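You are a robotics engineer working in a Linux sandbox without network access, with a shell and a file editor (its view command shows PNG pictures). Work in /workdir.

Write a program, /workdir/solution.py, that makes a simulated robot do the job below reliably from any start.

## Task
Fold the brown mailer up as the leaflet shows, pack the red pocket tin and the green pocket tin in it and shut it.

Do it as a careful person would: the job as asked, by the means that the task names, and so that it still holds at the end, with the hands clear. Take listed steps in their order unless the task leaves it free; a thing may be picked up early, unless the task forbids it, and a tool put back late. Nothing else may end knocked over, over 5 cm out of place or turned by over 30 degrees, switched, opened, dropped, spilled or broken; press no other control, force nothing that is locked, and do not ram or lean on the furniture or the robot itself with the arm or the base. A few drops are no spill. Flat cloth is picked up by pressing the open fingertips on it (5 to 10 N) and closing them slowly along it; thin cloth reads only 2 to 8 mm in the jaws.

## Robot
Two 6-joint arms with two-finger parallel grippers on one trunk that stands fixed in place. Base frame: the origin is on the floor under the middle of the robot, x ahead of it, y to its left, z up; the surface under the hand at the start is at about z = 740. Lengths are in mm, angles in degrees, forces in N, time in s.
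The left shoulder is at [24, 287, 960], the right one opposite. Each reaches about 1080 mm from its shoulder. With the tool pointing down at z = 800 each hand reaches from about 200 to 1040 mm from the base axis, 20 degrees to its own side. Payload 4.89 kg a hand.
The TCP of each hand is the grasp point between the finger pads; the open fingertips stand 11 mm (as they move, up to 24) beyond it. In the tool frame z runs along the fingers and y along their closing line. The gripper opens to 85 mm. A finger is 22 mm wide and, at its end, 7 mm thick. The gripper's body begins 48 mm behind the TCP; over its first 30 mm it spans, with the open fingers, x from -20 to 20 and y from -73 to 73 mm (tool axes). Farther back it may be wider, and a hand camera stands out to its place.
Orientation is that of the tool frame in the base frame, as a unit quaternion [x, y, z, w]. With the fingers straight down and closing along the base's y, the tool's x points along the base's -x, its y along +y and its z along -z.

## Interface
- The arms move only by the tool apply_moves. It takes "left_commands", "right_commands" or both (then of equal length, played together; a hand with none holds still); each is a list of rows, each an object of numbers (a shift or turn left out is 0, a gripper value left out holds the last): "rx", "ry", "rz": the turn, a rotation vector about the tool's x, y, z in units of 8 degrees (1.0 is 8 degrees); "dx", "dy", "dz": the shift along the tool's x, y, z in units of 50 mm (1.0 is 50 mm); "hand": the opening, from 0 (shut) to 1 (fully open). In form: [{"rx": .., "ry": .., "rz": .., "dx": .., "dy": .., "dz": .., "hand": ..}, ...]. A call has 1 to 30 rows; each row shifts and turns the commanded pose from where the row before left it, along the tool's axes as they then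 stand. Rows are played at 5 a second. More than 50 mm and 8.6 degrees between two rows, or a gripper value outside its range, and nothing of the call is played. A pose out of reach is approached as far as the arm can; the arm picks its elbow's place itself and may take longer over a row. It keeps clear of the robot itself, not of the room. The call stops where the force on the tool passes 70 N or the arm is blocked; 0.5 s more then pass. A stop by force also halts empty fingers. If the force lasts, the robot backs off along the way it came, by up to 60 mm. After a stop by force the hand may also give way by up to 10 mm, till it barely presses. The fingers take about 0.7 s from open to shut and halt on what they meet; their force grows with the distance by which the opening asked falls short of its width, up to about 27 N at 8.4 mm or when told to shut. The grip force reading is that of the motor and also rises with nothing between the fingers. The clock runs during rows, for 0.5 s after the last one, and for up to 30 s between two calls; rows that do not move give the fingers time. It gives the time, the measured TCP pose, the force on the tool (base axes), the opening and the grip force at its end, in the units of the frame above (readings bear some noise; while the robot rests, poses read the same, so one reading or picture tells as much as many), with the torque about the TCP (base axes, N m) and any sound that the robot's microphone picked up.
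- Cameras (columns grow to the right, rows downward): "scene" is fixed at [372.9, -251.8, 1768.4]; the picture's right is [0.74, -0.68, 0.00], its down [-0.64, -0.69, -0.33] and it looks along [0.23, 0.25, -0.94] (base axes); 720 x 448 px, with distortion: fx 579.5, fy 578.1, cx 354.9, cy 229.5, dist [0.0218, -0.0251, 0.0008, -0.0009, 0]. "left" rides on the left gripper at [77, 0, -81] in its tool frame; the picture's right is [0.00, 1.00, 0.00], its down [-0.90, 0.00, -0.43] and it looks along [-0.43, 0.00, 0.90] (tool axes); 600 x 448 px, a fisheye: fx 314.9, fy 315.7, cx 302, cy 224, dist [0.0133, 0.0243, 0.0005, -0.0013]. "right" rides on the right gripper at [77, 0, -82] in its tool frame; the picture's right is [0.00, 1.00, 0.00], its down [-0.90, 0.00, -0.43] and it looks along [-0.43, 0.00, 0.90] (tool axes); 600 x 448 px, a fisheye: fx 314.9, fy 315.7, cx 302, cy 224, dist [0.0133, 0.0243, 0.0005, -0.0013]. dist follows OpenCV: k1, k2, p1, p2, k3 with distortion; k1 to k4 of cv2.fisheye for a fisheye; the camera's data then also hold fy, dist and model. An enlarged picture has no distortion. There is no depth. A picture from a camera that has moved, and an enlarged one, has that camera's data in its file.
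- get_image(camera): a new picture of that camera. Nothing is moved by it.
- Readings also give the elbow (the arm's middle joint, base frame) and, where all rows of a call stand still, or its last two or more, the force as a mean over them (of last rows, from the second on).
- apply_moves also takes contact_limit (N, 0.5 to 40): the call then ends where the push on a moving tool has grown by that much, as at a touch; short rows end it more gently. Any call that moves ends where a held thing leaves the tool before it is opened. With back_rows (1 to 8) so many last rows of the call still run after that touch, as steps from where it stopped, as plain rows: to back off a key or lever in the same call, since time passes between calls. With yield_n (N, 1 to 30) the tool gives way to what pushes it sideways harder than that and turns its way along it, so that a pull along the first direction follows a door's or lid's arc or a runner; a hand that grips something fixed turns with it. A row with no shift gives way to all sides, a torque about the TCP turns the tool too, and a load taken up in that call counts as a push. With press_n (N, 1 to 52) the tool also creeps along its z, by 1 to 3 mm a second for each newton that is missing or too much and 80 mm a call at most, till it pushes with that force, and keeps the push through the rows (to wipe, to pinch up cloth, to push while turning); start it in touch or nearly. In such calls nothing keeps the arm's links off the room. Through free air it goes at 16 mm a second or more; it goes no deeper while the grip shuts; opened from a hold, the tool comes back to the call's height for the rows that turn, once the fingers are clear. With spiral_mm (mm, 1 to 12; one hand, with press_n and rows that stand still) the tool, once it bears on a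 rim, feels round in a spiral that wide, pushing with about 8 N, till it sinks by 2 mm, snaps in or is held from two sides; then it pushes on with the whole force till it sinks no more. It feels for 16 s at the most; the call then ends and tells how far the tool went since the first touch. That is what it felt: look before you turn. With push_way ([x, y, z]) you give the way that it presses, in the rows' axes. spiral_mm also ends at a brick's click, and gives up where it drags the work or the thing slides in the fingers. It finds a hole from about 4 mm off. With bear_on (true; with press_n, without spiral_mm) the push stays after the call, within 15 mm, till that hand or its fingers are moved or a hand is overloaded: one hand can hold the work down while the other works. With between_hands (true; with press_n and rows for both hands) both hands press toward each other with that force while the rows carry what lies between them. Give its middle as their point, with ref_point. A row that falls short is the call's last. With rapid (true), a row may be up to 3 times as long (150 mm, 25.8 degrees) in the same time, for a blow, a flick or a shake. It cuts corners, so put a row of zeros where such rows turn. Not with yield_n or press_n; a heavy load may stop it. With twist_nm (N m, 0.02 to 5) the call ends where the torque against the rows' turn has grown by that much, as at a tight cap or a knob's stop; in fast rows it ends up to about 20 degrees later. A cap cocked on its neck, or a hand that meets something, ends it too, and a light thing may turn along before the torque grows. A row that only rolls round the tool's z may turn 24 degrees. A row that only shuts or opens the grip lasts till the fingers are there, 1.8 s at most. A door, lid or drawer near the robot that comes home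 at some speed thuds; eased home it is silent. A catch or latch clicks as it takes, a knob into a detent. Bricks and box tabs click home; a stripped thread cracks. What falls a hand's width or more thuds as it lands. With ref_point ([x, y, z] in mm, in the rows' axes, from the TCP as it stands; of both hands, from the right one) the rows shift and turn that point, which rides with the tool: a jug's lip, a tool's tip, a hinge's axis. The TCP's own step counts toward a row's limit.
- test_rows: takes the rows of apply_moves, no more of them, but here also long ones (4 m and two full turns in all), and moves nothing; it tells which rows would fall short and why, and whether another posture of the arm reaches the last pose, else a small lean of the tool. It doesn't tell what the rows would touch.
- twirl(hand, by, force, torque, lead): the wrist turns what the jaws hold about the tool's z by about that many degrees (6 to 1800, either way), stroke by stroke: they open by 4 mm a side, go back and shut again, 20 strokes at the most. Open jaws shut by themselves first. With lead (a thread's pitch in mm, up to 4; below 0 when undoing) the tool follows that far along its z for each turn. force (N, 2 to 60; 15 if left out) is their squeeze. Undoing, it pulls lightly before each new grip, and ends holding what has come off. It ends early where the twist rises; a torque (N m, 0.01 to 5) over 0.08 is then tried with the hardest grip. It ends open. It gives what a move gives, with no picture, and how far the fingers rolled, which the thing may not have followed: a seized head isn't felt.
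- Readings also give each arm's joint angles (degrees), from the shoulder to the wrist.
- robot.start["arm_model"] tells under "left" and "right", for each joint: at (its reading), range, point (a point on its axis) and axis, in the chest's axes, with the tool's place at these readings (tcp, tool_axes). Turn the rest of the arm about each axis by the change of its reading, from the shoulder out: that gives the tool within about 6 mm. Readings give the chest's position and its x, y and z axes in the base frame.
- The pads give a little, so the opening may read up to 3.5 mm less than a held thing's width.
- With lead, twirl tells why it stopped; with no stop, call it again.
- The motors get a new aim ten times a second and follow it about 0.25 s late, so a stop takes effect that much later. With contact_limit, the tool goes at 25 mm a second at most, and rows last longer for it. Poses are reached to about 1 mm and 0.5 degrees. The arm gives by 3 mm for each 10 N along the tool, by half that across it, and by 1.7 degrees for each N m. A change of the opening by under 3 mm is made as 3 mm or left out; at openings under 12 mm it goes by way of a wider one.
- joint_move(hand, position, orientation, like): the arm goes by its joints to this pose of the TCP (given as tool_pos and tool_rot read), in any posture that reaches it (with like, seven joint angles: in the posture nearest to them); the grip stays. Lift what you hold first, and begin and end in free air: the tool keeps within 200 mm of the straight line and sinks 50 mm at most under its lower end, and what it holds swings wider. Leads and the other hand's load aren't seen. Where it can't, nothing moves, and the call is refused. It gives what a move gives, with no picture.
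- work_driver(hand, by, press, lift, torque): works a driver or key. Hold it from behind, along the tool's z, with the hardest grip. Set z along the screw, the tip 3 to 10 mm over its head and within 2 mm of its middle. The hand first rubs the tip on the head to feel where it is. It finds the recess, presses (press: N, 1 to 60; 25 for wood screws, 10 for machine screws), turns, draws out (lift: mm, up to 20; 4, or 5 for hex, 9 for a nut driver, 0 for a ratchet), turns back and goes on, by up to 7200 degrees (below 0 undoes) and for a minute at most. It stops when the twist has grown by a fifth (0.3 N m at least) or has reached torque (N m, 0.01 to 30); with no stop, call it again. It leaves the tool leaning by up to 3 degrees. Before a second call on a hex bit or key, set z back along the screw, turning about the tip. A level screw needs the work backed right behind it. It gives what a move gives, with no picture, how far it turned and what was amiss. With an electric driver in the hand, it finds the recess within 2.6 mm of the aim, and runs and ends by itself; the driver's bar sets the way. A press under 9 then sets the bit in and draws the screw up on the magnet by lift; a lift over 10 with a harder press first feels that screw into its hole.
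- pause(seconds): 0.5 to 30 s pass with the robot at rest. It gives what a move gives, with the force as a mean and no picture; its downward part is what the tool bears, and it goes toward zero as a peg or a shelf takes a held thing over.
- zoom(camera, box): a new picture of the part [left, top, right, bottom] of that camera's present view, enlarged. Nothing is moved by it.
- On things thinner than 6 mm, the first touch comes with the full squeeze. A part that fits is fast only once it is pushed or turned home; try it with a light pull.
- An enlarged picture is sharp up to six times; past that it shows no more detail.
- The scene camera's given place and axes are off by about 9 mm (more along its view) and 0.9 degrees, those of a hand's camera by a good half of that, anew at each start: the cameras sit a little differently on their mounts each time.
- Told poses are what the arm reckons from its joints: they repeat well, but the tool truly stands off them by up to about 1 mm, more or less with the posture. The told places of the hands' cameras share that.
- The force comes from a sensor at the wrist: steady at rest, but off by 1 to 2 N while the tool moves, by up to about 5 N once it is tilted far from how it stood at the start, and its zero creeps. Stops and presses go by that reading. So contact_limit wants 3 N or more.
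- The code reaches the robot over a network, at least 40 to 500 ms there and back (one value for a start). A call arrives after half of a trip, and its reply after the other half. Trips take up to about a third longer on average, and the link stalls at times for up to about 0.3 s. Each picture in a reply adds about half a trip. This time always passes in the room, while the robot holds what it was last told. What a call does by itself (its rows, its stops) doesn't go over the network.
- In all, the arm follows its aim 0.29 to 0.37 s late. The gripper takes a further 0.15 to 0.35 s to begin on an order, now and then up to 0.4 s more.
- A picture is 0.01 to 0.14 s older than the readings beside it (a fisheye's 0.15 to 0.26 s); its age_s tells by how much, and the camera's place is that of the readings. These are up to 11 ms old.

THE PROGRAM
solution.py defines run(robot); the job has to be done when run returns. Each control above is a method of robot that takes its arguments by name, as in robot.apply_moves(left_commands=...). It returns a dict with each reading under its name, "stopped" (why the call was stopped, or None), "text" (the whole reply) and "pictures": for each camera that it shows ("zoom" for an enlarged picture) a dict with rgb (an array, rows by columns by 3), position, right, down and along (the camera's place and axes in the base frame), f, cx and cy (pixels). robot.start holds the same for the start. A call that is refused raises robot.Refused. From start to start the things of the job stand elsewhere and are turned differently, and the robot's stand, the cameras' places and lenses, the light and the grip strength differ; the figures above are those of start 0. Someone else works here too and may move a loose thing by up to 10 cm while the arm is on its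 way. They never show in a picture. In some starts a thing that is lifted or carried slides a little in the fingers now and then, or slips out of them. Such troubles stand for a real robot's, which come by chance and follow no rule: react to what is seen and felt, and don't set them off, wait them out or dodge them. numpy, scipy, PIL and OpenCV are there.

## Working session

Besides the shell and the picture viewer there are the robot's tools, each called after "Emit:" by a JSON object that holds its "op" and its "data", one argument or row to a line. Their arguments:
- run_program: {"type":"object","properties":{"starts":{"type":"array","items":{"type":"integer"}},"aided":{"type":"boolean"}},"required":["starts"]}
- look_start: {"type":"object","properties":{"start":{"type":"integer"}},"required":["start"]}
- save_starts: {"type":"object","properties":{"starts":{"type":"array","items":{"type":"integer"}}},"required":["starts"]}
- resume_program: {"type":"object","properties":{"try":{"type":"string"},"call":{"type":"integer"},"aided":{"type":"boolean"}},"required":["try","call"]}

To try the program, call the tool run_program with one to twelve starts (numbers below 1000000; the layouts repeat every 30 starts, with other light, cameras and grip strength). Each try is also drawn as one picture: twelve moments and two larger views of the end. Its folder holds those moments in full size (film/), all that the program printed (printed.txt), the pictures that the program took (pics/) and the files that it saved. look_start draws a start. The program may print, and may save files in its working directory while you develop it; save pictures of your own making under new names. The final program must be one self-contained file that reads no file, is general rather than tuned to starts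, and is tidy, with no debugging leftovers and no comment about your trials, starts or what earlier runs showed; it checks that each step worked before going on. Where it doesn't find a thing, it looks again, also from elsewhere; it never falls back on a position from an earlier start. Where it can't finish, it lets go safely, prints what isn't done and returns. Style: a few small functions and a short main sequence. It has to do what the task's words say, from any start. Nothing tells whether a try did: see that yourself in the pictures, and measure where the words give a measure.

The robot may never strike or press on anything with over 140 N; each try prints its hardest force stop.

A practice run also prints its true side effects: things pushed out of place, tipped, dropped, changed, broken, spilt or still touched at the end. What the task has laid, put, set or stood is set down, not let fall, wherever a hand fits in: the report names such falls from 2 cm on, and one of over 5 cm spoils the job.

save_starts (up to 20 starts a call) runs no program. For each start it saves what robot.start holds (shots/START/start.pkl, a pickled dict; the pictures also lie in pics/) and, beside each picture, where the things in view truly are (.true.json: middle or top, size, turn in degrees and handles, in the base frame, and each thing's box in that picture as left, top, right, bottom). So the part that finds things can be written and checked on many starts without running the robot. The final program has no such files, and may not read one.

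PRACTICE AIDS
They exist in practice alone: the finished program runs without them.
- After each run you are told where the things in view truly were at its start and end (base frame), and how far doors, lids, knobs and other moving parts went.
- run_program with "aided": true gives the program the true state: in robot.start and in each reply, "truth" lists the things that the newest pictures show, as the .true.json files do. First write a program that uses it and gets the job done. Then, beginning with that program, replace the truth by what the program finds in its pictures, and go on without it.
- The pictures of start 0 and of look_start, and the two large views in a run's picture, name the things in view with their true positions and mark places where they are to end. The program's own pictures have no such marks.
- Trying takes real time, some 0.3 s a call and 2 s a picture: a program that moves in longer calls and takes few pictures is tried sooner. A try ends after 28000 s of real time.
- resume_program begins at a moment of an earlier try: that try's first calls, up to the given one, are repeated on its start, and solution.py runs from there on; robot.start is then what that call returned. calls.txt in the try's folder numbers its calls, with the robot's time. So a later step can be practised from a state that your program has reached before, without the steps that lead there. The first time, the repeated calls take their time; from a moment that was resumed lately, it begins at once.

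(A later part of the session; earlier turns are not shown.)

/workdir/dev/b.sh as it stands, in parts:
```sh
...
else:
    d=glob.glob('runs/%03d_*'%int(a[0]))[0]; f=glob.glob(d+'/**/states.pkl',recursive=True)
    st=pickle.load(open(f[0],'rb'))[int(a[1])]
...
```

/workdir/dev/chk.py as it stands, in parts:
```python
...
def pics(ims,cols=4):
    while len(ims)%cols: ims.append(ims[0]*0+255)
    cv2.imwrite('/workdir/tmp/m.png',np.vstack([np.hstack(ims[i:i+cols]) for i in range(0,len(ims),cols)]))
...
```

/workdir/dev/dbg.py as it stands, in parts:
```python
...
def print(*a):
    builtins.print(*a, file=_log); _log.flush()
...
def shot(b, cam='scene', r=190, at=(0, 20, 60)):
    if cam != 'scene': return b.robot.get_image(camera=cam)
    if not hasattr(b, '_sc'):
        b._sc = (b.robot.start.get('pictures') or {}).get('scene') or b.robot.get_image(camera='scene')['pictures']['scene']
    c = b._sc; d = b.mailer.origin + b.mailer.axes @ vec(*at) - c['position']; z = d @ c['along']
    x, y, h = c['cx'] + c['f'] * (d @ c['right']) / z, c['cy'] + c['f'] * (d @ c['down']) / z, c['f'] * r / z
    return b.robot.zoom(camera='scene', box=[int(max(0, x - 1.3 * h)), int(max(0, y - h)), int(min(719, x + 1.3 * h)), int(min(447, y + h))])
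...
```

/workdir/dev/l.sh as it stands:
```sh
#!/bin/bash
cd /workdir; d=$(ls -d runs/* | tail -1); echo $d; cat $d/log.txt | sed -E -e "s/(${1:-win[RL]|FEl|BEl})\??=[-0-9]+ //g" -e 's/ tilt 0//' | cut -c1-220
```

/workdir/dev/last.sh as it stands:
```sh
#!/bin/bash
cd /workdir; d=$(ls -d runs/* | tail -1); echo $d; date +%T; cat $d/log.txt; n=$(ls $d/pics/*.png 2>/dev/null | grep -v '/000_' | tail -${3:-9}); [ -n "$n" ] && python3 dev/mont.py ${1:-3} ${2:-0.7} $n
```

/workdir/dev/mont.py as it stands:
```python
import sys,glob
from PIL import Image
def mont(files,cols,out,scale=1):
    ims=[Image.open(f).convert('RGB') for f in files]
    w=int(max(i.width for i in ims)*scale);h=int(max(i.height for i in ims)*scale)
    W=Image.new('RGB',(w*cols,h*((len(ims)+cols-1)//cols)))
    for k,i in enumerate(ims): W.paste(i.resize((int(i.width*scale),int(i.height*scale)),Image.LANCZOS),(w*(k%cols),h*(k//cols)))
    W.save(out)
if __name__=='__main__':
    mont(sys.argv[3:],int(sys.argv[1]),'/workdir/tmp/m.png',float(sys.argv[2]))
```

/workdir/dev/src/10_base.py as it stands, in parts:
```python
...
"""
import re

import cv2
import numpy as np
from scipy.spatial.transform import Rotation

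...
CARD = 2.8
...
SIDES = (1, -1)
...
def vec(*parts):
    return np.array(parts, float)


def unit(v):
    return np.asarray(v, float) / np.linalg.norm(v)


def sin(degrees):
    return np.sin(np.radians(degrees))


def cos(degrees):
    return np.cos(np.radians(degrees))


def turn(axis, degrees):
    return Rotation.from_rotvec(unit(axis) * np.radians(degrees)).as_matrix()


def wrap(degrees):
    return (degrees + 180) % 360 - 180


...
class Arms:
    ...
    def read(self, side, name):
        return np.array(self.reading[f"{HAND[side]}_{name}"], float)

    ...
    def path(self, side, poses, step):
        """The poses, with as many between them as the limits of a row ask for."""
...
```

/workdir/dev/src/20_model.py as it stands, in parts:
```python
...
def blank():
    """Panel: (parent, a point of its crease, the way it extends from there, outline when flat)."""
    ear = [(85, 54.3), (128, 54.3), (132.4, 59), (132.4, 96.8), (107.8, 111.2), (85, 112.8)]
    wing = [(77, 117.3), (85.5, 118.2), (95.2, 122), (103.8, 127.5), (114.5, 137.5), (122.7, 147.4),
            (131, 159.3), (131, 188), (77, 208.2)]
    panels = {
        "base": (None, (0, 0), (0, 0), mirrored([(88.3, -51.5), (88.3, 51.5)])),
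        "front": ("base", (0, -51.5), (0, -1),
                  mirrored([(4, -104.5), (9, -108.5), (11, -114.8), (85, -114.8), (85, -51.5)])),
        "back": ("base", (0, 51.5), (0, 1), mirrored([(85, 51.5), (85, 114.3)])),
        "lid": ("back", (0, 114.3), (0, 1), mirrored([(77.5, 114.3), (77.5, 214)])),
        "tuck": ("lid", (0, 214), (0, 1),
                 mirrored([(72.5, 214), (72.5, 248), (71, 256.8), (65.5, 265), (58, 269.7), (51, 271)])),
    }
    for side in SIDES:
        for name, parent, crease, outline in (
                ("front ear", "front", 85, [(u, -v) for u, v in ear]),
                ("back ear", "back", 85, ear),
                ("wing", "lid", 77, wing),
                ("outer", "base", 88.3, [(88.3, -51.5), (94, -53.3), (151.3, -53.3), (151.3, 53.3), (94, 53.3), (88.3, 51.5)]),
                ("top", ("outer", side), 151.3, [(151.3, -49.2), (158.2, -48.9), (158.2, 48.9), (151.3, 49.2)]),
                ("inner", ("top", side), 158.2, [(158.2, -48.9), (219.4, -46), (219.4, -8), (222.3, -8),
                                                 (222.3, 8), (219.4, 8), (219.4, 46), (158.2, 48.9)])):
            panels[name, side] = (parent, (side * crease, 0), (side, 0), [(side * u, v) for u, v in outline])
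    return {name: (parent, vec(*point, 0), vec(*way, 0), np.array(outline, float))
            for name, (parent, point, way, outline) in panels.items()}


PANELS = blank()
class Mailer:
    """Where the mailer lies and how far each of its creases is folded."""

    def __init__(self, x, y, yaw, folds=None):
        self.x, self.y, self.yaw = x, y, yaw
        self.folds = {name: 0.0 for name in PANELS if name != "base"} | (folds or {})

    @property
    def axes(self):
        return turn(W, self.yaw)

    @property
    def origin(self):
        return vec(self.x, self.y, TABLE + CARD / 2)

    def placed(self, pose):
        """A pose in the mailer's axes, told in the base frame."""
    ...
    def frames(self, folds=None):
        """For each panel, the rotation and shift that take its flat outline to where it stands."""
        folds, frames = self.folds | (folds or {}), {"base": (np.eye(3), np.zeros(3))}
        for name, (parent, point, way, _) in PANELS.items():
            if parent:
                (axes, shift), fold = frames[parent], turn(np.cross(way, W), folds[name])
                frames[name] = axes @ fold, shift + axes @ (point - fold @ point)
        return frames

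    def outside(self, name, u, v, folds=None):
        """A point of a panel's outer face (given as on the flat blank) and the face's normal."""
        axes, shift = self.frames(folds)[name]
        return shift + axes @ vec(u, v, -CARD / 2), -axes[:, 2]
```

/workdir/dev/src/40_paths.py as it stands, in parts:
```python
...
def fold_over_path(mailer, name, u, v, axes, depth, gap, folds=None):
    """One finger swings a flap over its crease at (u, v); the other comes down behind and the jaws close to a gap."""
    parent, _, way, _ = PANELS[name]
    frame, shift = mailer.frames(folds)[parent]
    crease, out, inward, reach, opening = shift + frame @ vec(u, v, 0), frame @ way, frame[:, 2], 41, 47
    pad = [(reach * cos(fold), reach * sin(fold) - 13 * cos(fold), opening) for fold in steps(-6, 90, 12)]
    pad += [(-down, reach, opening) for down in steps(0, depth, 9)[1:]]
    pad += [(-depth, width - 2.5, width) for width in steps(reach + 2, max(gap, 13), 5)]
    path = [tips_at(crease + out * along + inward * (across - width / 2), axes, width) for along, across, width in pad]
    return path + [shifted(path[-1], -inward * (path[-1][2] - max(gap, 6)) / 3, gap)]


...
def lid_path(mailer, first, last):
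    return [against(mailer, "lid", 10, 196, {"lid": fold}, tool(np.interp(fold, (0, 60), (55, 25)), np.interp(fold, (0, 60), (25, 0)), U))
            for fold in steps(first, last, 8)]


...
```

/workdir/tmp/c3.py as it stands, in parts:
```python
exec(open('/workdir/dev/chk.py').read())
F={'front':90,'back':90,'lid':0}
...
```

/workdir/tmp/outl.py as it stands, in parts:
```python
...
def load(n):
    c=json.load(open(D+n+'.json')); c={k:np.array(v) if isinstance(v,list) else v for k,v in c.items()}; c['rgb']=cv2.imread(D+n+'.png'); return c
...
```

```bash
cd /workdir; dev/l.sh 'FE[lr]|BE[lr]|out[LR]|inn[LR]|top[LR]|back'; dev/last.sh 3 0.6 6 >/dev/null
```

```text
runs/035_start9
#166 t458 begin | [615, -14, 741] yaw -87 winL?=95 winR?=96 front?=90 tuck?=70 | L F[ 1.7 -1.6 -1.5] e2 w0 R F[ 0.9  1.2 -0.8] e1 w0
#169 t468 lid4 | [615, -14, 742] yaw -87 winL=95 winR=96 front=90 tuck=70 lid=11 | L F[ 1.6 -4.7 17.7] e9 w0 R F[ 0.6  2.9 -0.6] e2 w0
#170 t470 lid8 | [614, -14, 741] yaw -87 winL=95 winR=96 front=90 tuck=69 lid=44 | L F[ 1.9 -3.9 18.5] e9 w0 R F[-0.7  2.8  1.1] e2 w0
#171 t472 lid12 | [614, -14, 741] yaw -88 winL=95 winR=96 front=90 tuck=69 lid=77 | L F[ 1.6 -4.6 18.2] e9 w0 R F[0.1 1.4 1.7] e2 w0
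#172 t474 rest | [614, -14, 742] yaw -88 winL=95 winR=96 front=90 tuck=69 lid=41 | L F[ 1.3 -4.5 18.2] e9 w0 R F[-0.1  0.5 -0.7] e2 w0
#176 t486 roof1 | [614, -14, 742] yaw -88 winL=95 winR=96 front=90 tuck=69 lid=41 | L F[ 1.5 -3.7 18.4] e9 w0 R F[-0.2  0.   0.1] e1 w56
#177 t487 roof2 | [614, -14, 741] yaw -88 winL=95 winR=96 front=90 tuck=78 lid=45 | L F[ 1.1 -3.3 17.5] e9 w0 R F[-0.1  0.2  0.3] e2 w52
#178 t489 roof3 | [614, -14, 741] yaw -88 winL=95 winR=96 front=90 tuck=92 lid=49 | L F[ 0.9 -3.7 18. ] e9 w0 R F[-0.  -0.7  0.6] e2 w47
#179 t491 roof4 | [614, -14, 741] yaw -87 winL=95 winR=96 front=90 tuck=101 lid=52 | L F[ 1.  -3.2 17.9] e9 w0 R F[ 0.5 -1.   0.5] e2 w42
#180 t493 roof5 | [614, -14, 741] yaw -87 winL=95 winR=96 front=90 tuck=109 lid=54 | L F[ 1.2 -3.4 17.9] e9 w0 R F[ 0.9 -1.4  0.9] e1 w39
#181 t494 roof6 | [614, -14, 741] yaw -87 winL=95 winR=96 front=90 tuck=109 lid=58 | L F[ 1.3 -3.9 18. ] e9 w0 R F[ 1.9 -0.5  0.5] e2 w39
#182 t496 roof7 | [614, -14, 741] yaw -87 winL=95 winR=96 front=90 tuck=108 lid=63 | L F[ 1.5 -3.3 17.9] e9 w0 R F[ 1.4 -0.7  0.3] e2 w39
#183 t497 roof8 | [614, -14, 741] yaw -87 winL=95 winR=96 front=90 tuck=105 lid=65 | L F[ 1.2 -3.7 17.8] e9 w0 R F[1.  2.3 1.4] e2 w42
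#186 t501 off | [614, -14, 741] yaw -87 winL=95 winR=96 front=90 tuck=105 lid=63 | L F[ 0.6 -2.7 17.5] e9 w0 R F[ 1.5  1.  -1.1] e1 w66
#189 t508 press1 | [615, -14, 741] yaw -87 winL=95 winR=96 front=90 tuck=105 lid=63 | L F[ 1.1 -3.7 18.2] e9 w0 R F[0.  0.4 0.2] e1 w0
#190 t509 press2 | [615, -14, 741] yaw -87 winL=95 winR=96 front=90 tuck=105 lid=65 | L F[ 1.2 -3.3 18.1] e9 w0 R F[0.5 2.2 1.4] e2 w0
#191 t510 press3 | [614, -14, 741] yaw -87 winL=95 winR=96 front=90 tuck=103 lid=71 | L F[ 1.1 -3.3 18.5] e9 w0 R F[0.7 1.6 1.4] e2 w0
#192 t512 press4 | [614, -14, 741] yaw -87 winL=95 winR=96 front=90 tuck=99 lid=79 | L F[ 0.8 -3.2 18.2] e9 w0 R F[0.8 0.7 1.1] e2 w0
#193 t513 press5 | [614, -14, 741] yaw -87 winL=95 winR=96 front=90 tuck=95 lid=84 | L F[ 1.1 -3.3 18.3] e9 w0 R F[0.3 1.1 1.3] e1 w0
#194 t514 press6 | [614, -14, 741] yaw -87 winL=95 winR=96 front=89 tuck=91 lid=89 | L F[ 0.9 -3.4 18.2] e9 w0 R F[0.  0.8 1.6] e2 w0
#195 t516 press7 | [614, -14, 741] yaw -87 winL=95 winR=96 front=89 tuck=88 lid=92 | L F[ 0.8 -3.1 18.2] e9 w0 R F[0.9 0.4 4.4] e3 w0
#196 t517 press8 | [615, -14, 741] yaw -87 winL=95 winR=96 front=89 tuck=88 lid=92 | L F[ 0.9 -2.8 17.2] e9 w0 R F[ 1.6 -4.2 15.5] e8 w0
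#197 t519 off | [615, -14, 741] yaw -87 winL=95 winR=96 front=89 tuck=88 lid=92 | L F[ 0.5 -3.3 17.5] e9 w0 R F[ 0.2  0.1 -0.6] e2 w0
#200 t522 shut | [614, -14, 741] yaw -87 winL=95 winR=96 front=89 tuck=88 lid=92 | L F[ 1.8 -1.3 -1.3] e2 w0 R F[ 0.8  1.  -0.6] e1 w0
```

View /workdir/tmp/m.png

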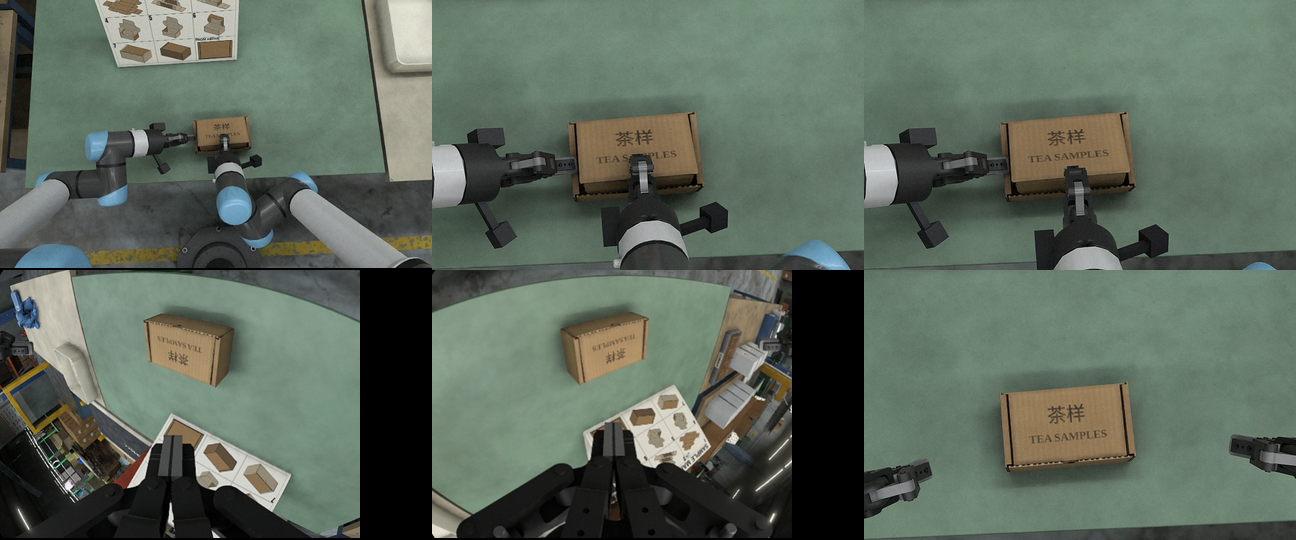

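```bash
cd /workdir
python3 - <<'E'
import pickle,json,numpy as np,cv2,glob
st=pickle.load(open('shots/9/start.pkl','rb')); print({k:(v if k!='rgb' else v.shape) for k,v in st['pictures']['left'].items()})
def proj(c,P):
    L=(P-np.array(c['position']))@np.column_stack([c['right'],c['down'],c['along']]); r=np.hypot(L[:,0],L[:,1]); t=np.arctan2(r,L[:,2])
    return L[:,:2]*(t*(1+c['dist'][0]*t**2+c['dist'][1]*t**4)/r)[:,None]*[c['f'],c['fy']]+[c['cx'],c['cy']]
rows=[]
for s in range(30):
    st=pickle.load(open(f'shots/{s}/start.pkl','rb'))
    T={}
    for f in glob.glob(f'shots/{s}/pics/*.true.json'):
        d=json.load(open(f)); d=d if isinstance(d,list) else d.get('things',d)
        for t in d: T[t['name']]=t
    for cam in('left','right'):
        c=st['pictures'][cam]; im=cv2.GaussianBlur(c['rgb'].astype(np.float32),(0,0),2)+1; lg=np.log(im); a=lg[...,0]-lg[...,1]; b=lg[...,1]-lg[...,2]
        g=a[:260]<-0.1; row=[np.median(a[:260][g]),np.median(b[:260][g]),np.median(im[:260,:,1][g])]
        for n in('brown mailer','red pocket tin','green pocket tin'):
            if n not in T: row+=[np.nan]*3; continue
            C=np.array(T[n]['centre'],float)+[0,0,9*('tin' in n)]; P=C+np.array([[18*np.cos(k),18*np.sin(k),0] for k in range(12)])
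            q=proj(c,P).round().astype(int)
            if q.min()<0 or q[:,0].max()>599 or q[:,1].max()>265: row+=[np.nan]*3; continue
            row+=[np.median(x[q[:,1],q[:,0]]) for x in(a,b,im[...,1])]
        rows.append(row)
R=np.array(rows); np.set_printoptions(precision=2,suppress=True,linewidth=160)
print('table a b G | card | red | green'); print(np.nanpercentile(R,[0,10,50,90,100],axis=0)); print(np.nanpercentile(np.c_[R[:,3:5]-R[:,:2],R[:,5]/R[:,2]],[0,10,50,90,100],axis=0).T)
E
ls runs/03[1-5]*/pics | tr '\n' ' ' | sed 's/[0-9]*_[a-z]*\.json//g' | cut -c1-900
```

```text
{'position': array([ 595.9,  288.1, 1105.7]), 'right': array([-1.7e-03,  1.0e+00, -4.0e-04]), 'down': array([0.9032, 0.0017, 0.4293]), 'along': array([ 4.293e-01,  4.000e-04, -9.032e-01]), 'f': 314.9, 'cx': 302.0, 'cy': 224.0, 'fy': 315.7, 'dist': array([ 0.0133,  0.0243,  0.0005, -0.0013]), 'model': 'fisheye', 'age_s': 0.181, 'rgb': (448, 600, 3)}
table a b G | card | red | green
[[ -0.27   0.02  43.98   0.06   0.19 103.74   0.09  -0.01  52.85  -0.62   0.    93.53]
 [ -0.21   0.08 103.47   0.12   0.22 119.53   0.22   0.03  61.8   -0.55   0.09  96.87]
 [ -0.18   0.15 129.08   0.16   0.28 138.87   0.64   0.09  91.06  -0.32   0.24 144.81]
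 [ -0.12   0.22 148.47   0.21   0.34 160.31   0.87   0.17 123.82  -0.13   0.41 201.69]
 [ -0.11   0.47 166.94   0.25   0.37 171.08   1.11   0.2  167.74  -0.1    0.45 241.56]]
[[0.3  0.32 0.34 0.36 0.37]
 [0.11 0.13 0.14 0.14 0.15]
 [0.95 0.99 1.06 1.12 1.15]]
runs/031_start9/pics:  077_zoom.png  079_left.png  080_right.png  090_left.png  091_right.png  101_left.png  102_right.png  112_left.png  113_right.png  132_left.png  133_right.png  143_left.png  144_right.png  runs/032_start9/pics:  140_left.png  141_right.png  runs/033_start9/pics:  143_right.png  153_left.png  154_right.png  163_left.png  164_right.png  170_left.png  171_right.png  181_left.png  182_right.png  194_left.png  195_right.png  206_left.png  207_right.png  runs/034_start9/pics:  144_right.png  153_left.png  154_right.png  164_left.png  165_right.png  170_left.png  172_right.png  184_left.png  185_right.png  197_left.png  198_right.png  211_left.png  212_right.png  runs/035_start9/pics:  213_right.png  221_right.png  232_scene.png  233_zoom.png  235_zoom.png  247_left.png  248_right.png  249_zoom.png 
```

```bash
cd /workdir; python3 - <<'E'
p='dev/src/10_base.py'; s=open(p).read()
s=s.replace("    return Rotation.from_rotvec(unit(axis) * np.radians(degrees)).as_matrix()","    return cv2.Rodrigues(unit(axis) * np.radians(degrees))[0]")
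open(p,'w').write(s)
p='dev/src/20_model.py'; s=open(p).read()
s=s.replace('''    """Panel: (parent, a point of its crease, the way it extends from there, outline when flat)."""''','''    """Panel: (parent, a point of its crease, the crease's axis, outline when flat)."""''')
s=s.replace("vec(*point, 0), vec(*way, 0), np.array","vec(*point, 0), np.cross([*way, 0], W), np.array")
s=s.replace('''        for name, (parent, point, way, _) in PANELS.items():
            if parent:
                (axes, shift), fold = frames[parent], turn(np.cross(way, W), folds[name])''','''        for name, (parent, point, crease, _) in PANELS.items():
            if parent:
                (axes, shift), fold = frames[parent], turn(crease, folds[name])''')
s=s.replace('''    @property
    def axes(self):''','''    def folded(self, folds):
        return Mailer(self.x, self.y, self.yaw, self.folds | folds)

    @property
    def axes(self):''')
s=s.replace('''    def outside(''','''    def panels(self):
        """The same in the base frame, as two arrays."""
        axes, shifts = map(np.array, zip(*self.frames().values()))
        return self.axes @ axes, self.origin + shifts @ self.axes.T

    def outside(''')
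open(p,'w').write(s)
p='dev/src/40_paths.py'; s=open(p).read()
s=s.replace('''    parent, _, way, _ = PANELS[name]
    frame, shift = mailer.frames(folds)[parent]
    crease, out, inward, reach, opening = shift + frame @ vec(u, v, 0), frame @ way,''','''    parent, _, axis, _ = PANELS[name]
    frame, shift = mailer.frames(folds)[parent]
    crease, out, inward, reach, opening = shift + frame @ vec(u, v, 0), frame @ np.cross(W, axis),''')
open(p,'w').write(s)
E
cat > dev/src/30_sight.py <<'E'

# ---------------------------------------------------------------- sight

def outline_samples():
    """Points along the panels' outlines: the panel's number, the place on the flat blank, the way out."""
    samples = []
    for number, (*_, outline) in enumerate(PANELS.values()):
        sense = np.sign(cv2.contourArea(np.float32(outline), True))
        for start, run in zip(outline, np.roll(outline, -1, 0) - outline):
            count = round(np.linalg.norm(run) / 7)
            samples += [(number, *(start + run * (i + 0.5) / count), 0, *unit([run[1], -run[0], 0]) * sense)
                        for i in range(count)]
    samples = np.array(samples)
    return samples[:, 0].astype(int), samples[:, 1:4], samples[:, 4:]


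def panel_map():
    """The number of the panel at each millimetre of the flat blank, counted from (-300, -300)."""
    numbers = np.full((600, 600), 255, np.uint8)
    for number, (*_, outline) in enumerate(PANELS.values()):
        cv2.fillPoly(numbers, [np.int32(np.round(outline + 300))], number)
    return numbers


EDGE_PANEL, EDGE_POINT, EDGE_OUT = outline_samples()
PANEL_MAP = panel_map()


class View:
    """A hand camera's picture, with its colours measured against the table's."""

    def __init__(self, picture, error):
        self.camera, self.error = picture, error
        self.eye = np.array(picture["position"])
        self.axes = np.column_stack([picture[name] for name in ("right", "down", "along")])
        rgb = cv2.GaussianBlur(np.float32(picture["rgb"]), (0, 0), 0.7)
        gripper = (rgb.max(2) < 70) & (np.arange(len(rgb))[:, None] > 0.55 * len(rgb))
        self.known = 1 - cv2.dilate(np.float32(gripper), np.ones((11, 11)))
        chroma = -np.diff(np.log(rgb + 4), axis=2)
        lit = chroma[rgb.min(2) > 50]
        chroma -= np.median(lit[lit[:, 0] < np.percentile(lit[:, 0], 40)], axis=0)
        self.red, self.yellow = np.float32(chroma.transpose(2, 0, 1)).copy()
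        self.light = np.log(rgb.mean(2) + 4)
        self.warm = np.minimum(self.red + 0.55 * self.yellow, 0.45)
        card = (self.warm > 0.25) & (abs(self.yellow - 0.1 - 0.25 * self.red) < 0.2)
        self.card = cv2.GaussianBlur(np.float32(card), (0, 0), 1)

    def project(self, points, error=None):
        """Pixels of points in the base frame. The error is the camera's shift and turn on its mount."""
        error = self.error if error is None else error
        local = ((points - self.eye) @ self.axes - error[:3]) @ cv2.Rodrigues(np.radians(error[3:]))[0]
        radius = np.hypot(local[..., 0], local[..., 1]) + 1e-9
        angle = np.arctan2(radius, local[..., 2])
        scale = angle * np.polyval([*self.camera["dist"][::-1], 1], angle ** 2) / radius
        return local[..., :2] * scale[..., None] * (self.camera["f"], self.camera["fy"]) + (self.camera["cx"], self.camera["cy"])

    @staticmethod
    def at(image, pixels):
        return map_coordinates(image, [pixels[..., 1], pixels[..., 0]], order=1)

    def edges(self, panels):
        """The mailer's edges that this camera can see: panel, point, pixel, way out, and whether no card is behind."""
        axes, shifts = panels
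        frames = axes[EDGE_PANEL]
        out = np.einsum("nij,nj->ni", frames, EDGE_OUT)
        places = np.einsum("nij,nj->ni", frames, EDGE_POINT) + shifts[EDGE_PANEL]
        eyes, rays = np.einsum("kij,ki->kj", axes, self.eye - shifts), (places + 4 * out - self.eye) @ axes
        far = -eyes[:, 2:] / rays[..., 2]
        hits = np.clip(eyes[:, None, :2] + far[..., None] * rays[..., :2] + 300.5, 0, 599).astype(int)
        far[PANEL_MAP[hits[..., 1], hits[..., 0]] != np.arange(len(axes))[:, None]] = np.inf
        behind = far.min(0)
        across = np.cross(np.cross(frames[:, :, 2], out), places - self.eye)
        across *= (np.sign((across * out).sum(1)) / np.linalg.norm(across, axis=1))[:, None]
        face = np.sign((across * frames[:, :, 2]).sum(1))[:, None] * CARD / 2
        places += face * frames[:, :, 2]
        pixels = self.project(places)
        ways = self.project(places + across) - pixels
        ways /= np.linalg.norm(ways, axis=1)[:, None]
        seen = (behind > 1.005) & (self.at(self.known, pixels) > 0.5)
        return EDGE_PANEL[seen], (EDGE_POINT + face * W)[seen], pixels[seen], ways[seen], np.isinf(behind[seen])

    def support(self, panels):
        """For each edge point in view, how well the picture bears it out (-1 to 1)."""
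        _, _, pixels, ways, free = self.edges(panels)
        inner, outer = pixels - 3 * ways, pixels + 3 * ways
        card_in, card_out = self.at(self.card, inner), self.at(self.card, outer)
        contrast = np.minimum(abs(self.at(self.light, inner) - self.at(self.light, outer)) / 0.2, 1)
        return np.where(free, 1.5 * card_in - card_out - 0.5, (0.9 * contrast - 0.3) * card_in - 0.7 * (1 - card_in))

    def misfit(self, panels, reach):
        """Edge points, how far along its way out the nearest clear edge lies from each, and its weight."""
        numbers, points, pixels, ways, free = self.edges(panels)
        offsets = steps(-reach, reach, 0.25)
        probes = pixels[:, None] + offsets[:, None] * ways[:, None]
        warm, light = (self.at(image, probes - ways[:, None]) - self.at(image, probes + ways[:, None])
                       for image in (self.warm, self.light))
        strength = np.where(free[:, None], warm, abs(light)) * self.at(self.card, probes - 2.5 * ways[:, None])
        best = (strength * np.exp(-(offsets / reach) ** 2)).argmax(1)
        weights = np.clip(strength[np.arange(len(best)), best] / 0.2 - 0.2, 0, 1) * np.where(free, 1, 0.3)
        return numbers, points, ways, offsets[best], weights / (1 + (3 * offsets[best] / reach) ** 2)


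def support(mailer, views):
    panels = mailer.panels()
    return np.concatenate([view.support(panels) for view in views])


def search_place(mailer, views, spread):
    """Tries the mailer's shape at all places and turns about where it was."""
    axes, shifts = Mailer(0, 0, 0, mailer.folds).panels()
    shape = (np.einsum("nij,nj->ni", axes[EDGE_PANEL], EDGE_POINT - 6 * EDGE_OUT) + shifts[EDGE_PANEL])[::4]
    grid = np.mgrid[-spread:spread:12, -spread:spread:12, :1].reshape(3, -1).T + (mailer.x, mailer.y, 0)
    found = []
    for yaw in range(0, 360, 6):
        points = grid[:, None] + shape @ turn(W, yaw).T
        cover = sum(view.at(view.card + 0.4 * (1 - view.known), view.project(points)).sum(1) for view in views)
        found.append((cover.max(), *grid[cover.argmax(), :2], yaw))
    return [Mailer(*place, mailer.folds) for _, *place in sorted(found)[-4:]]


def search_folds(mailer, views):
    """Tries each crease through its range, and keeps a new angle where the pictures clearly favour it."""
    trials = [[{name: fold} for fold in steps(-10, last, 3)]
              for name, last in (("back", 100), ("front", 100), ("lid", 95), ("tuck", 130))]
    for side in SIDES:
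        trials.append([{("outer", side): fold, ("top", side): bend, ("inner", side): bend}
                       for fold in steps(0, 90, 5) for bend in steps(0, 90, 10)])
        trials += [[{(name, side): fold} for fold in steps(-25, 125, 5)] for name in ("front ear", "back ear", "wing")]
    for folds in trials:
        options = [mailer] + [mailer.folded(fold) for fold in folds]
        scores = [support(option, views).sum() + 6 * (option is mailer) for option in options]
        mailer = options[np.argmax(scores)]
    return mailer


def refine(mailer, views, certainty, flat):
    """Fits place, creases and the two cameras' errors to the edges. Also returns how sure the errors then are."""
    names = list(mailer.folds)
    start = np.array([*views[0].error, *views[1].error, mailer.x, mailer.y, mailer.yaw, *mailer.folds.values()])
    prior = block_diag(certainty, 1e-4 * np.eye(3), (1e4 if flat else 0.05) * np.eye(len(names)))

    def mailer_of(state):
        return Mailer(*state[12:15], dict(zip(names, state[15:])))

    state = start.copy()
    for reach in (12, 9, 6, 4, 3, 3) if flat else (6, 4, 3, 3):
        nudged = np.vstack([state, state + 0.01 * np.eye(len(state))])
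        shapes = [mailer_of(other).panels() for other in nudged]
        normal, pull = prior.copy(), prior @ (start - state)
        for view, part in zip(views, (slice(0, 6), slice(6, 12))):
            numbers, points, ways, offsets, weights = View.misfit(view.corrected(state[part]), shapes[0], reach)
            pixels = np.array([view.project(np.einsum("nij,nj->ni", axes[numbers], points) + shifts[numbers], other[part])
                               for other, (axes, shifts) in zip(nudged, shapes)])
            slopes = ((pixels[1:] - pixels[0]) * ways).sum(2) / 0.01
            normal += slopes * weights @ slopes.T
            pull += slopes @ (weights * offsets)
        state += np.linalg.solve(normal, pull)
    return mailer_of(state), state[:12], np.linalg.inv(np.linalg.inv(normal)[:12, :12])
E
python3 - <<'E'
p='/workdir/dev/src/30_sight.py'; s=open(p).read()
s=s.replace("View.misfit(view.corrected(state[part]), shapes[0], reach)","view.corrected(state[part]).misfit(shapes[0], reach)")
s=s.replace('''    def project(''','''    def corrected(self, error):
        view = copy.copy(self)
        view.error = error.copy()
        return view

    def project(''')
open(p,'w').write(s)
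p='/workdir/dev/src/10_base.py'; s=open(p).read()
s=s.replace("import re\n","import copy\nimport re\n").replace("from scipy.spatial","from scipy.linalg import block_diag\nfrom scipy.ndimage import map_coordinates\nfrom scipy.spatial")
open(p,'w').write(s)
E
cat > dev/vis.py <<'E'
exec(open('/workdir/dev/chk.py').read())
import json,pickle,time,os
def load(f):
    c=json.load(open(f[:-4]+'.json')); c['rgb']=cv2.imread(f)[...,::-1]; return c
def overlay(view,m,scale=1.5,crop=None,other=None):
    im=cv2.resize(np.ascontiguousarray(view.camera['rgb'][...,::-1]),None,fx=scale,fy=scale,interpolation=cv2.INTER_CUBIC)
    for mm,cols in ((other,((255,0,255),(255,0,255))),(m,((0,255,255),(0,0,255)))):
        if mm is None: continue
        _,_,px,_,free=view.edges(mm.panels())
        for p,f in zip(px,free): cv2.circle(im,tuple(np.int32(np.round(((p+.5)*scale-.5)*8))),8,cols[int(f)],-1,cv2.LINE_AA,3)
    return im if crop is None else im[int(crop[1]*scale):int(crop[3]*scale),int(crop[0]*scale):int(crop[2]*scale)]
def short(k): return k if isinstance(k,str) else ''.join(w[0] for w in k[0].split()).upper()+'lr'[k[1]>0] if ' ' in k[0] else k[0][:3]+'LR'[k[1]>0]
def pairs(run):
    """(left picture, right picture, state) for each look of a run"""
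    d=glob.glob('/workdir/runs/%03d_*'%run)[0]; st=pickle.load(open(d+'/states.pkl','rb'))
    calls=[(int(l.split()[0]),l.split()[3]) for l in open(d+'/calls.txt') if l[0].isdigit()]
    ns=[n for (n,c),(_,p) in zip(calls[1:],calls) if c==p=='get_image' and n in st]
    L=sorted(glob.glob(d+'/pics/*_left.png'),key=lambda f:int(os.path.basename(f).split('_')[0])); R=sorted(glob.glob(d+'/pics/*_right.png'),key=lambda f:int(os.path.basename(f).split('_')[0]))
    num=lambda f:int(os.path.basename(f).split('_')[0])
    out=[(l,next(r for r in R if num(r)>num(l))) for l in L if num(l)>0 and any(num(r)>num(l) for r in R)]
    return [(l,r,st[n]) for (l,r),n in zip(out[::-1],ns[::-1])][::-1]
def true(st):
    T=st['truth']; t=T['brown mailer']
    return Mailer(*t['centre'][:2],t['yaw'],{k:v['now'] for k,v in T.items() if 'now' in v})
def diff(m,t,lim=2):
    return 'd[%.1f %.1f %.1f] '%(m.x-t.x,m.y-t.y,wrap(m.yaw-t.yaw))+' '.join('%s%.0f(%.0f)'%(short(k),m.folds[k],t.folds[k]) for k in m.folds if abs(m.folds[k]-t.folds[k])>lim)
E
cat > tmp/v1.py <<'E'
exec(open('/workdir/dev/vis.py').read())
C0=np.diag(np.tile([1/9]*3+[1/.09]*3,2)); ims=[]
for s in (9,0,21,5):
    st=pickle.load(open(f'/workdir/shots/{s}/start.pkl','rb')); V_=[View(st['pictures'][c],np.zeros(6)) for c in('left','right')]
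    T=[t for f in glob.glob(f'/workdir/shots/{s}/pics/*.true.json') for t in (lambda d:d if isinstance(d,list) else d['things'])(json.load(open(f))) if t['name']=='brown mailer'][0]
    t0=time.time(); ms=search_place(Mailer(640,0,0),V_,200); t1=time.time()
    R=[refine(m,V_,C0,True) for m in ms]; sc=[support(m,[v.corrected(e[6*i:6*i+6]) for i,v in enumerate(V_)]).mean() for m,e,_ in R]
    m,e,C=R[np.argmax(sc)]; print(s,'%.1f %.1f'%(t1-t0,time.time()-t1),np.round(sc,2).tolist(),diff(m,Mailer(*T['centre'][:2],T['yaw'])),e)
    ims+=[overlay(v.corrected(e[6*i:6*i+6]),m,1) for i,v in enumerate(V_)]
pics(ims[:6],3)
E
python3 tmp/v1.py
```

```text
9 4.8 0.8 [-0.07000000029802322, 0.9399999976158142, 0.9399999976158142, 0.9399999976158142] d[-0.3 -3.3 -0.3]  [ 1.8 -4.1  3.8  0.2 -0.4  0.1 -1.8  4.5 -4.6  0.   0.5  0.2]
0 3.7 0.8 [-0.12999999523162842, 0.9599999785423279, 0.9599999785423279, 0.9599999785423279] d[-1.5 -2.7 -0.2]  [ 0.6  1.1 -7.1  0.1  0.3  0.3 -0.6  3.1 -1.6 -0.4 -0.  -0. ]
21 3.5 0.7 [-0.05000000074505806, -0.10000000149011612, 0.9399999976158142, 0.9399999976158142] d[-4.1 1.4 0.1]  [-0.5 -0.9  0.5  0.1 -0.1  0.2  0.5 -2.7  7.1  0.1  0.2 -0.1]
5 3.7 0.7 [0.550000011920929, 0.9200000166893005, 0.9200000166893005, 0.9200000166893005] d[-1.3 -3.8 -0.6]  [ 0.6  1.  -0.8 -0.4 -0.1 -0.1 -0.6  2.8 -7.2 -0.3  0.2 -0. ]
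```

View /workdir/tmp/m.png

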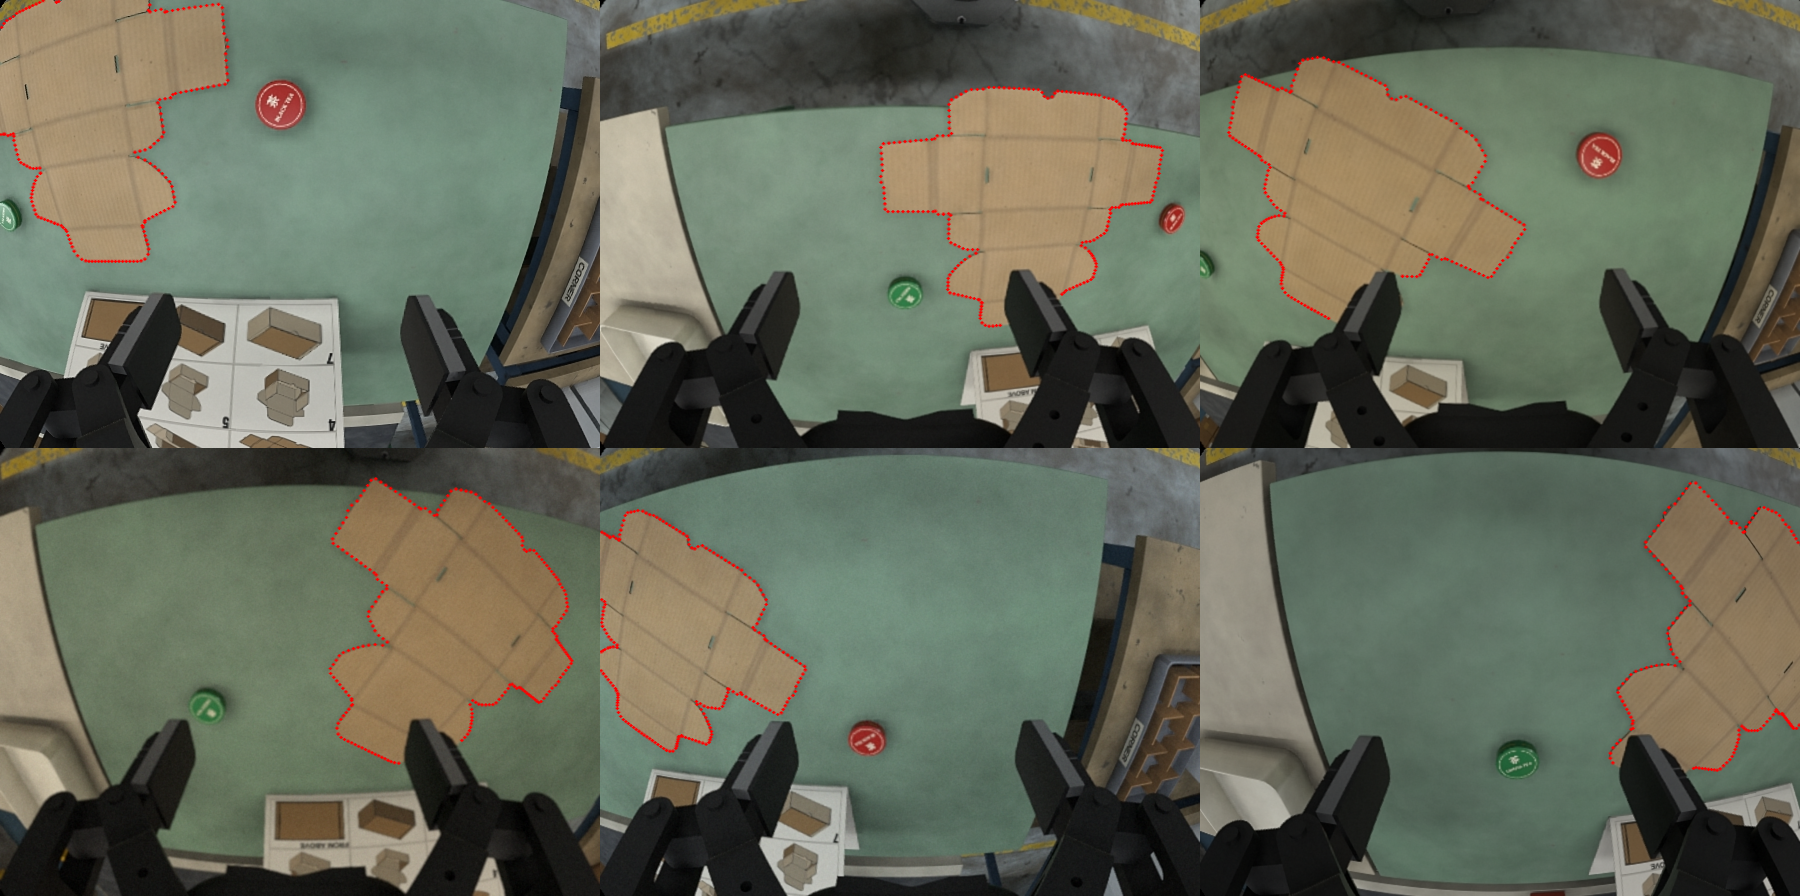

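```bash
cd /workdir; cat > tmp/v2.py <<'E'
exec(open('/workdir/dev/vis.py').read())
C=np.diag(np.tile([1/9]*3+[1/.09]*3,2)); e=np.zeros(12)
D=[p for r in (31,32,33,34,35) for p in pairs(r)]
def tr(st,prev):
    t=true(st)
    for k in t.folds:
        if k not in st['truth']: t.folds[k]=prev.folds[k] if prev else 0
    if t.folds['top',1]>85: t.folds['back']=max(t.folds['back'],88); t.folds['front ear',1]=t.folds['back ear',1]=89.5
    if t.folds['top',-1]>85: t.folds['front ear',-1]=t.folds['back ear',-1]=89.5
    return t
TS=[]
for l,r,st in D: TS.append(tr(st,TS[-1] if TS else None))
for (l,r,st),t in list(zip(D,TS))[:4]*2:
    m,e,C=refine(t,[View(load(l),e[:6]),View(load(r),e[6:])],C*(0.3 if C[0,0]>5 else 1),False)
print(e); ims=[]; prev=TS[0]
for (l,r,st),t in zip(D,TS):
    V_=[View(load(l),e[:6]),View(load(r),e[6:])]; t0=time.time()
    m=Mailer(t.x+2,t.y-2,t.yaw+1,prev.folds)
    for k in range(2): m=refine(search_folds(m,V_),V_,1e6*np.eye(12),False)[0]
    t2=refine(t,V_,1e6*np.eye(12),False)[0]
    print(l[15:18],st['n'],'%.1fs'%(time.time()-t0),'%.2f/%.0f (%.0f)'%(support(m,V_).mean(),support(m,V_).sum(),support(t2,V_).sum()),diff(m,t,2.5)); prev=t
    ims.append(overlay(V_[1],m,1.6,(130,30,470,290)))
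pics(ims[3:4]+ims[4:5]+ims[7:8]+ims[-4:-3]+ims[-2:],3)
E
python3 tmp/v2.py
```

```text
[ 29.7  -5.  -16.7   1.5  -2.2   1.3  22.7 -29.5 -17.7  -1.3  -0.7   1.3]
31_ 55 6.5s 0.14/99 (-34) d[-0.8 4.5 -0.5] front47(68) back80(66) tuck9(1) FEr-9(77) BEr128(74) winR111(7) outR-10(0) topR74(0) innR74(-0) FEl1(78) winL10(1) outL78(0) topL41(-0) innL41(0)
31_ 64 6.1s 0.14/89 (-19) d[3.3 -4.5 -0.1] front41(67) back82(66) tuck5(1) FEr24(77) BEr127(74) winR118(7) outR-1(40) topR39(1) innR46(1) FEl1(78) winL18(1) outL68(1) topL46(0) innL47(0)
31_ 73 6.4s 0.19/103 (-31) d[-1.9 0.8 -0.8] front46(67) back82(67) lid97(1) FEr20(77) winR-15(7) outR22(40) topR94(1) innR93(1) FEl3(78) winL13(1) outL2(40) topL21(1) innL20(1)
31_ 82 6.4s 0.20/144 (21) d[-3.5 -4.2 -1.6] front51(79) back76(82) lid95(1) tuck32(1) FEr82(77) outR11(32) topR30(1) innR31(1) FEl37(78) winL18(1) outL4(36) topL10(1) innL11(1)
31_ 99 6.2s 0.18/134 (5) d[3.7 -10.4 -1.7] front44(79) back84(81) lid6(1) tuck5(1) BEr81(77) winR112(7) outR89(49) topR55(44) innR58(61) FEl-6(78) BEl47(78) outL61(31) topL92(1) innL97(1)
31_ 108 6.3s 0.15/100 (-65) d[2.7 4.1 -1.4] front47(75) back91(78) lid-3(0) FEr73(60) BEr127(74) winR82(7) outR32(17) topR39(34) innR46(49) FEl-3(78) winL17(1) outL76(27) topL78(0) innL80(0)
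32_ 106 6.9s 0.12/79 (-119) d[1.3 1.6 -1.5] front47(91) back95(88) tuck11(1) FEr116(90) BEr107(90) winR116(7) outR84(90) topR-0(93) innR0(87) FEl-3(85) BEl74(84) winL12(1) outL78(30) topL90(1) innL91(1)
33_ 115 6.6s 0.13/79 (-80) d[-0.9 -3.6 -2.2] front49(91) back94(90) lid78(0) tuck57(1) FEr126(90) topR1(91) innR1(88) FEl15(87) BEl84(87) outL23(50) topL87(54) innL90(43)
33_ 124 6.4s 0.07/39 (-110) d[1.7 -4.9 -2.2] front47(91) back87(90) lid78(0) FEl-3(87) winL4(1) outL20(50) topL83(53) innL92(43)
33_ 130 7.1s 0.07/36 (-125) d[1.5 -5.6 -2.2] front47(91) back86(90) lid78(0) tuck4(1) outR92(90) FEl-2(87) winL4(1) outL19(50) topL84(53) innL92(43)
33_ 140 7.7s 0.11/88 (-109) d[-0.9 -1.8 -0.8] front50(91) back52(91) lid102(14) tuck130(2) FEr116(90) winR1(7) outR96(90) topR70(91) innR69(88) FEl83(86) outL21(45) topL74(62) innL88(49)
33_ 151 6.2s 0.07/35 (-109) d[0.4 -0.9 -0.6] front46(91) back93(91) lid75(10) winR6(98) outR85(90) FEl-4(86) winL5(1) outL18(44) topL76(59) innL92(46)
33_ 162 6.9s 0.10/61 (-118) d[-2.5 -1.1 -1.9] front77(91) back100(88) lid86(14) tuck81(1) FEr-10(90) winR5(98) outR93(90) topR2(91) innR2(88) FEl-14(86) BEl87(84) winL5(-0) outL5(44) topL70(53) innL77(43)
34_ 115 6.7s 0.19/125 (-72) d[-2.0 4.4 -1.8] front50(90) back80(90) lid21(0) tuck-2(1) FEr114(90) winR99(7) outR84(90) topR-0(91) innR0(88) FEl50(90) BEl87(90) winL13(1) outL74(90) topL86(92) innL96(88)
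34_ 124 7.0s 0.17/101 (-84) d[1.6 2.7 -1.9] front47(90) lid75(0) outR87(90) topR71(91) innR71(88) FEl93(90) winL40(1) outL76(90) topL44(92) innL39(88)
34_ 130 7.5s 0.08/51 (-102) d[2.7 -0.7 -1.9] front45(90) back93(90) lid70(0) topR70(91) innR70(88) winL72(1) outL66(90) topL60(92) innL50(88)
34_ 142 6.1s 0.12/90 (-48) d[0.2 3.0 -1.5] front48(90) back67(90) lid68(1) tuck1(70) FEr116(90) winR45(-10) topR-1(91) innR-1(88) FEl44(90) winL11(1) outL73(90) innL93(89)
34_ 154 6.1s 0.23/170 (-170) d[-0.6 4.4 -1.6] front49(90) back98(90) tuck62(70) FEr114(90) winR-14(96) outR83(90) topR11(91) innR12(88) FEl45(90) winL21(1) outL75(90)
34_ 166 6.2s 0.26/194 (-165) d[-5.4 5.1 -1.6] front52(90) back99(90) lid-6(-1) tuck65(70) FEr113(90) winR-17(96) outR87(90) topR-1(90) innR-1(89) FEl47(90) winL68(95) outL76(90) topL80(89)
35_ 200 5.7s -0.05/-33 (-116) d[-1.2 3.1 -2.2] front50(89) back61(91) lid-3(92) tuck21(88) FEr113(90) winR65(96) topR-1(90) innR-1(89) FEl41(90) BEl63(90) winL20(95) outL73(90) innL93(90)
```

View /workdir/tmp/m.png

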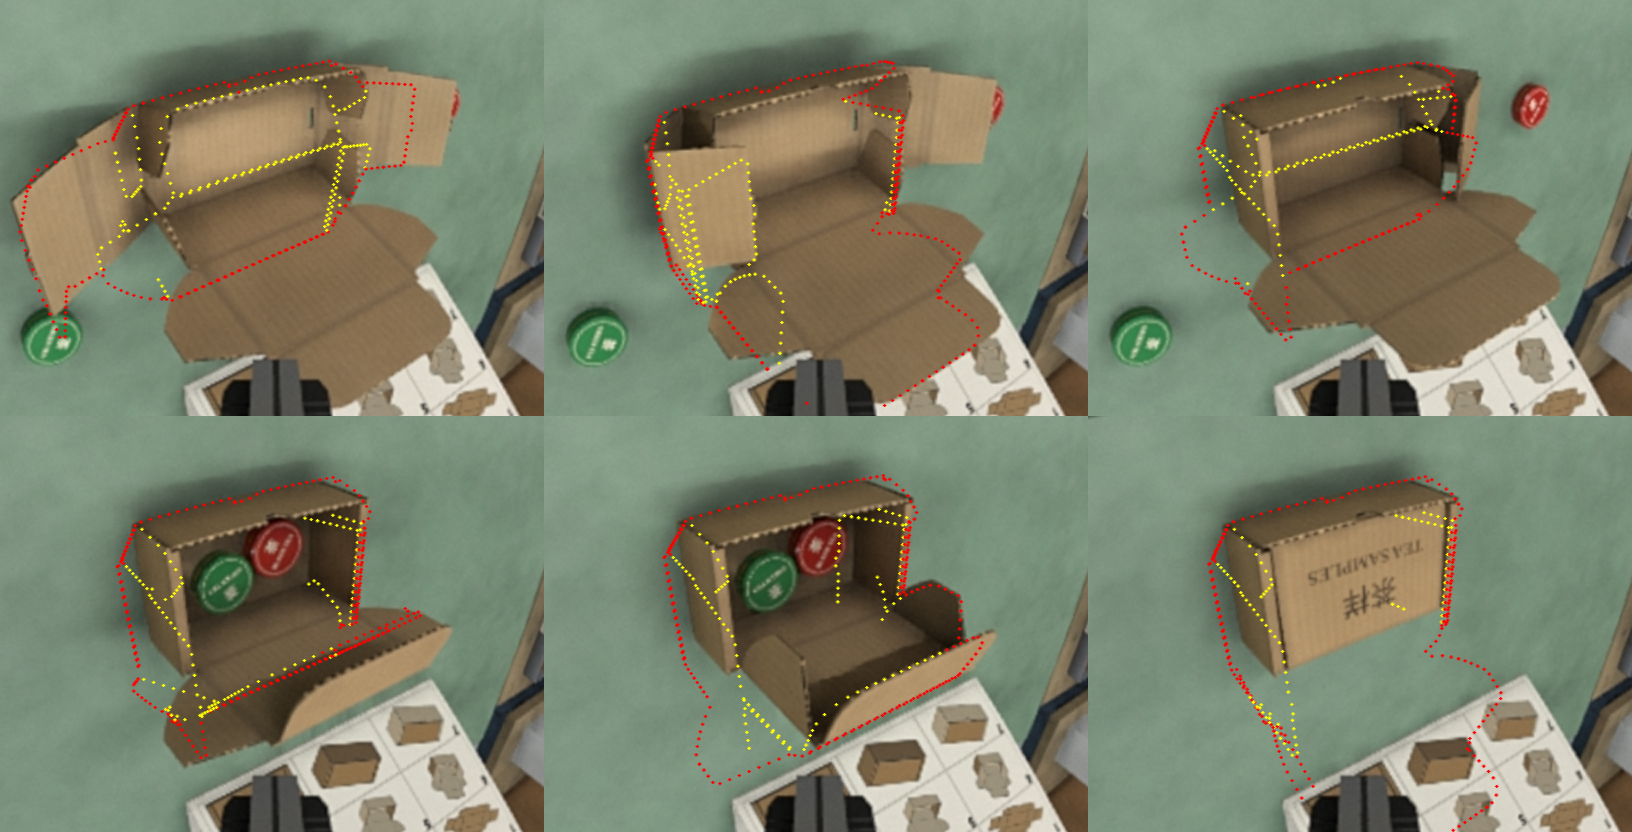

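```bash
cd /workdir; cat > tmp/v3.py <<'E'
exec(open('/workdir/tmp/v2.py').read().split('for (l,r,st),t in list')[0])
e=np.array([1.8,-4.1+3.3,3.8,0.2,-0.4,0.1,-1.8,4.5+3.3,-4.6,0,0.5,0.2])
ims=[]
for i in (0,7):
    (l,r,st),t=D[i],TS[i]; print(l,r,st['n'])
    for f,ee in ((l,e[:6]),(r,e[6:])):
        v=View(load(f),ee); ims.append(overlay(v,t,1.6,(130,30,470,290)))
    ims.append(cv2.resize(np.uint8(cv2.merge([v.card*255]*3)),None,fx=1.6,fy=1.6)[48:464,208:752])
pics(ims,3)
E
python3 tmp/v3.py
```

```text
/workdir/runs/031_start9/pics/079_left.png /workdir/runs/031_start9/pics/080_right.png 55
/workdir/runs/033_start9/pics/153_left.png /workdir/runs/033_start9/pics/154_right.png 115
```

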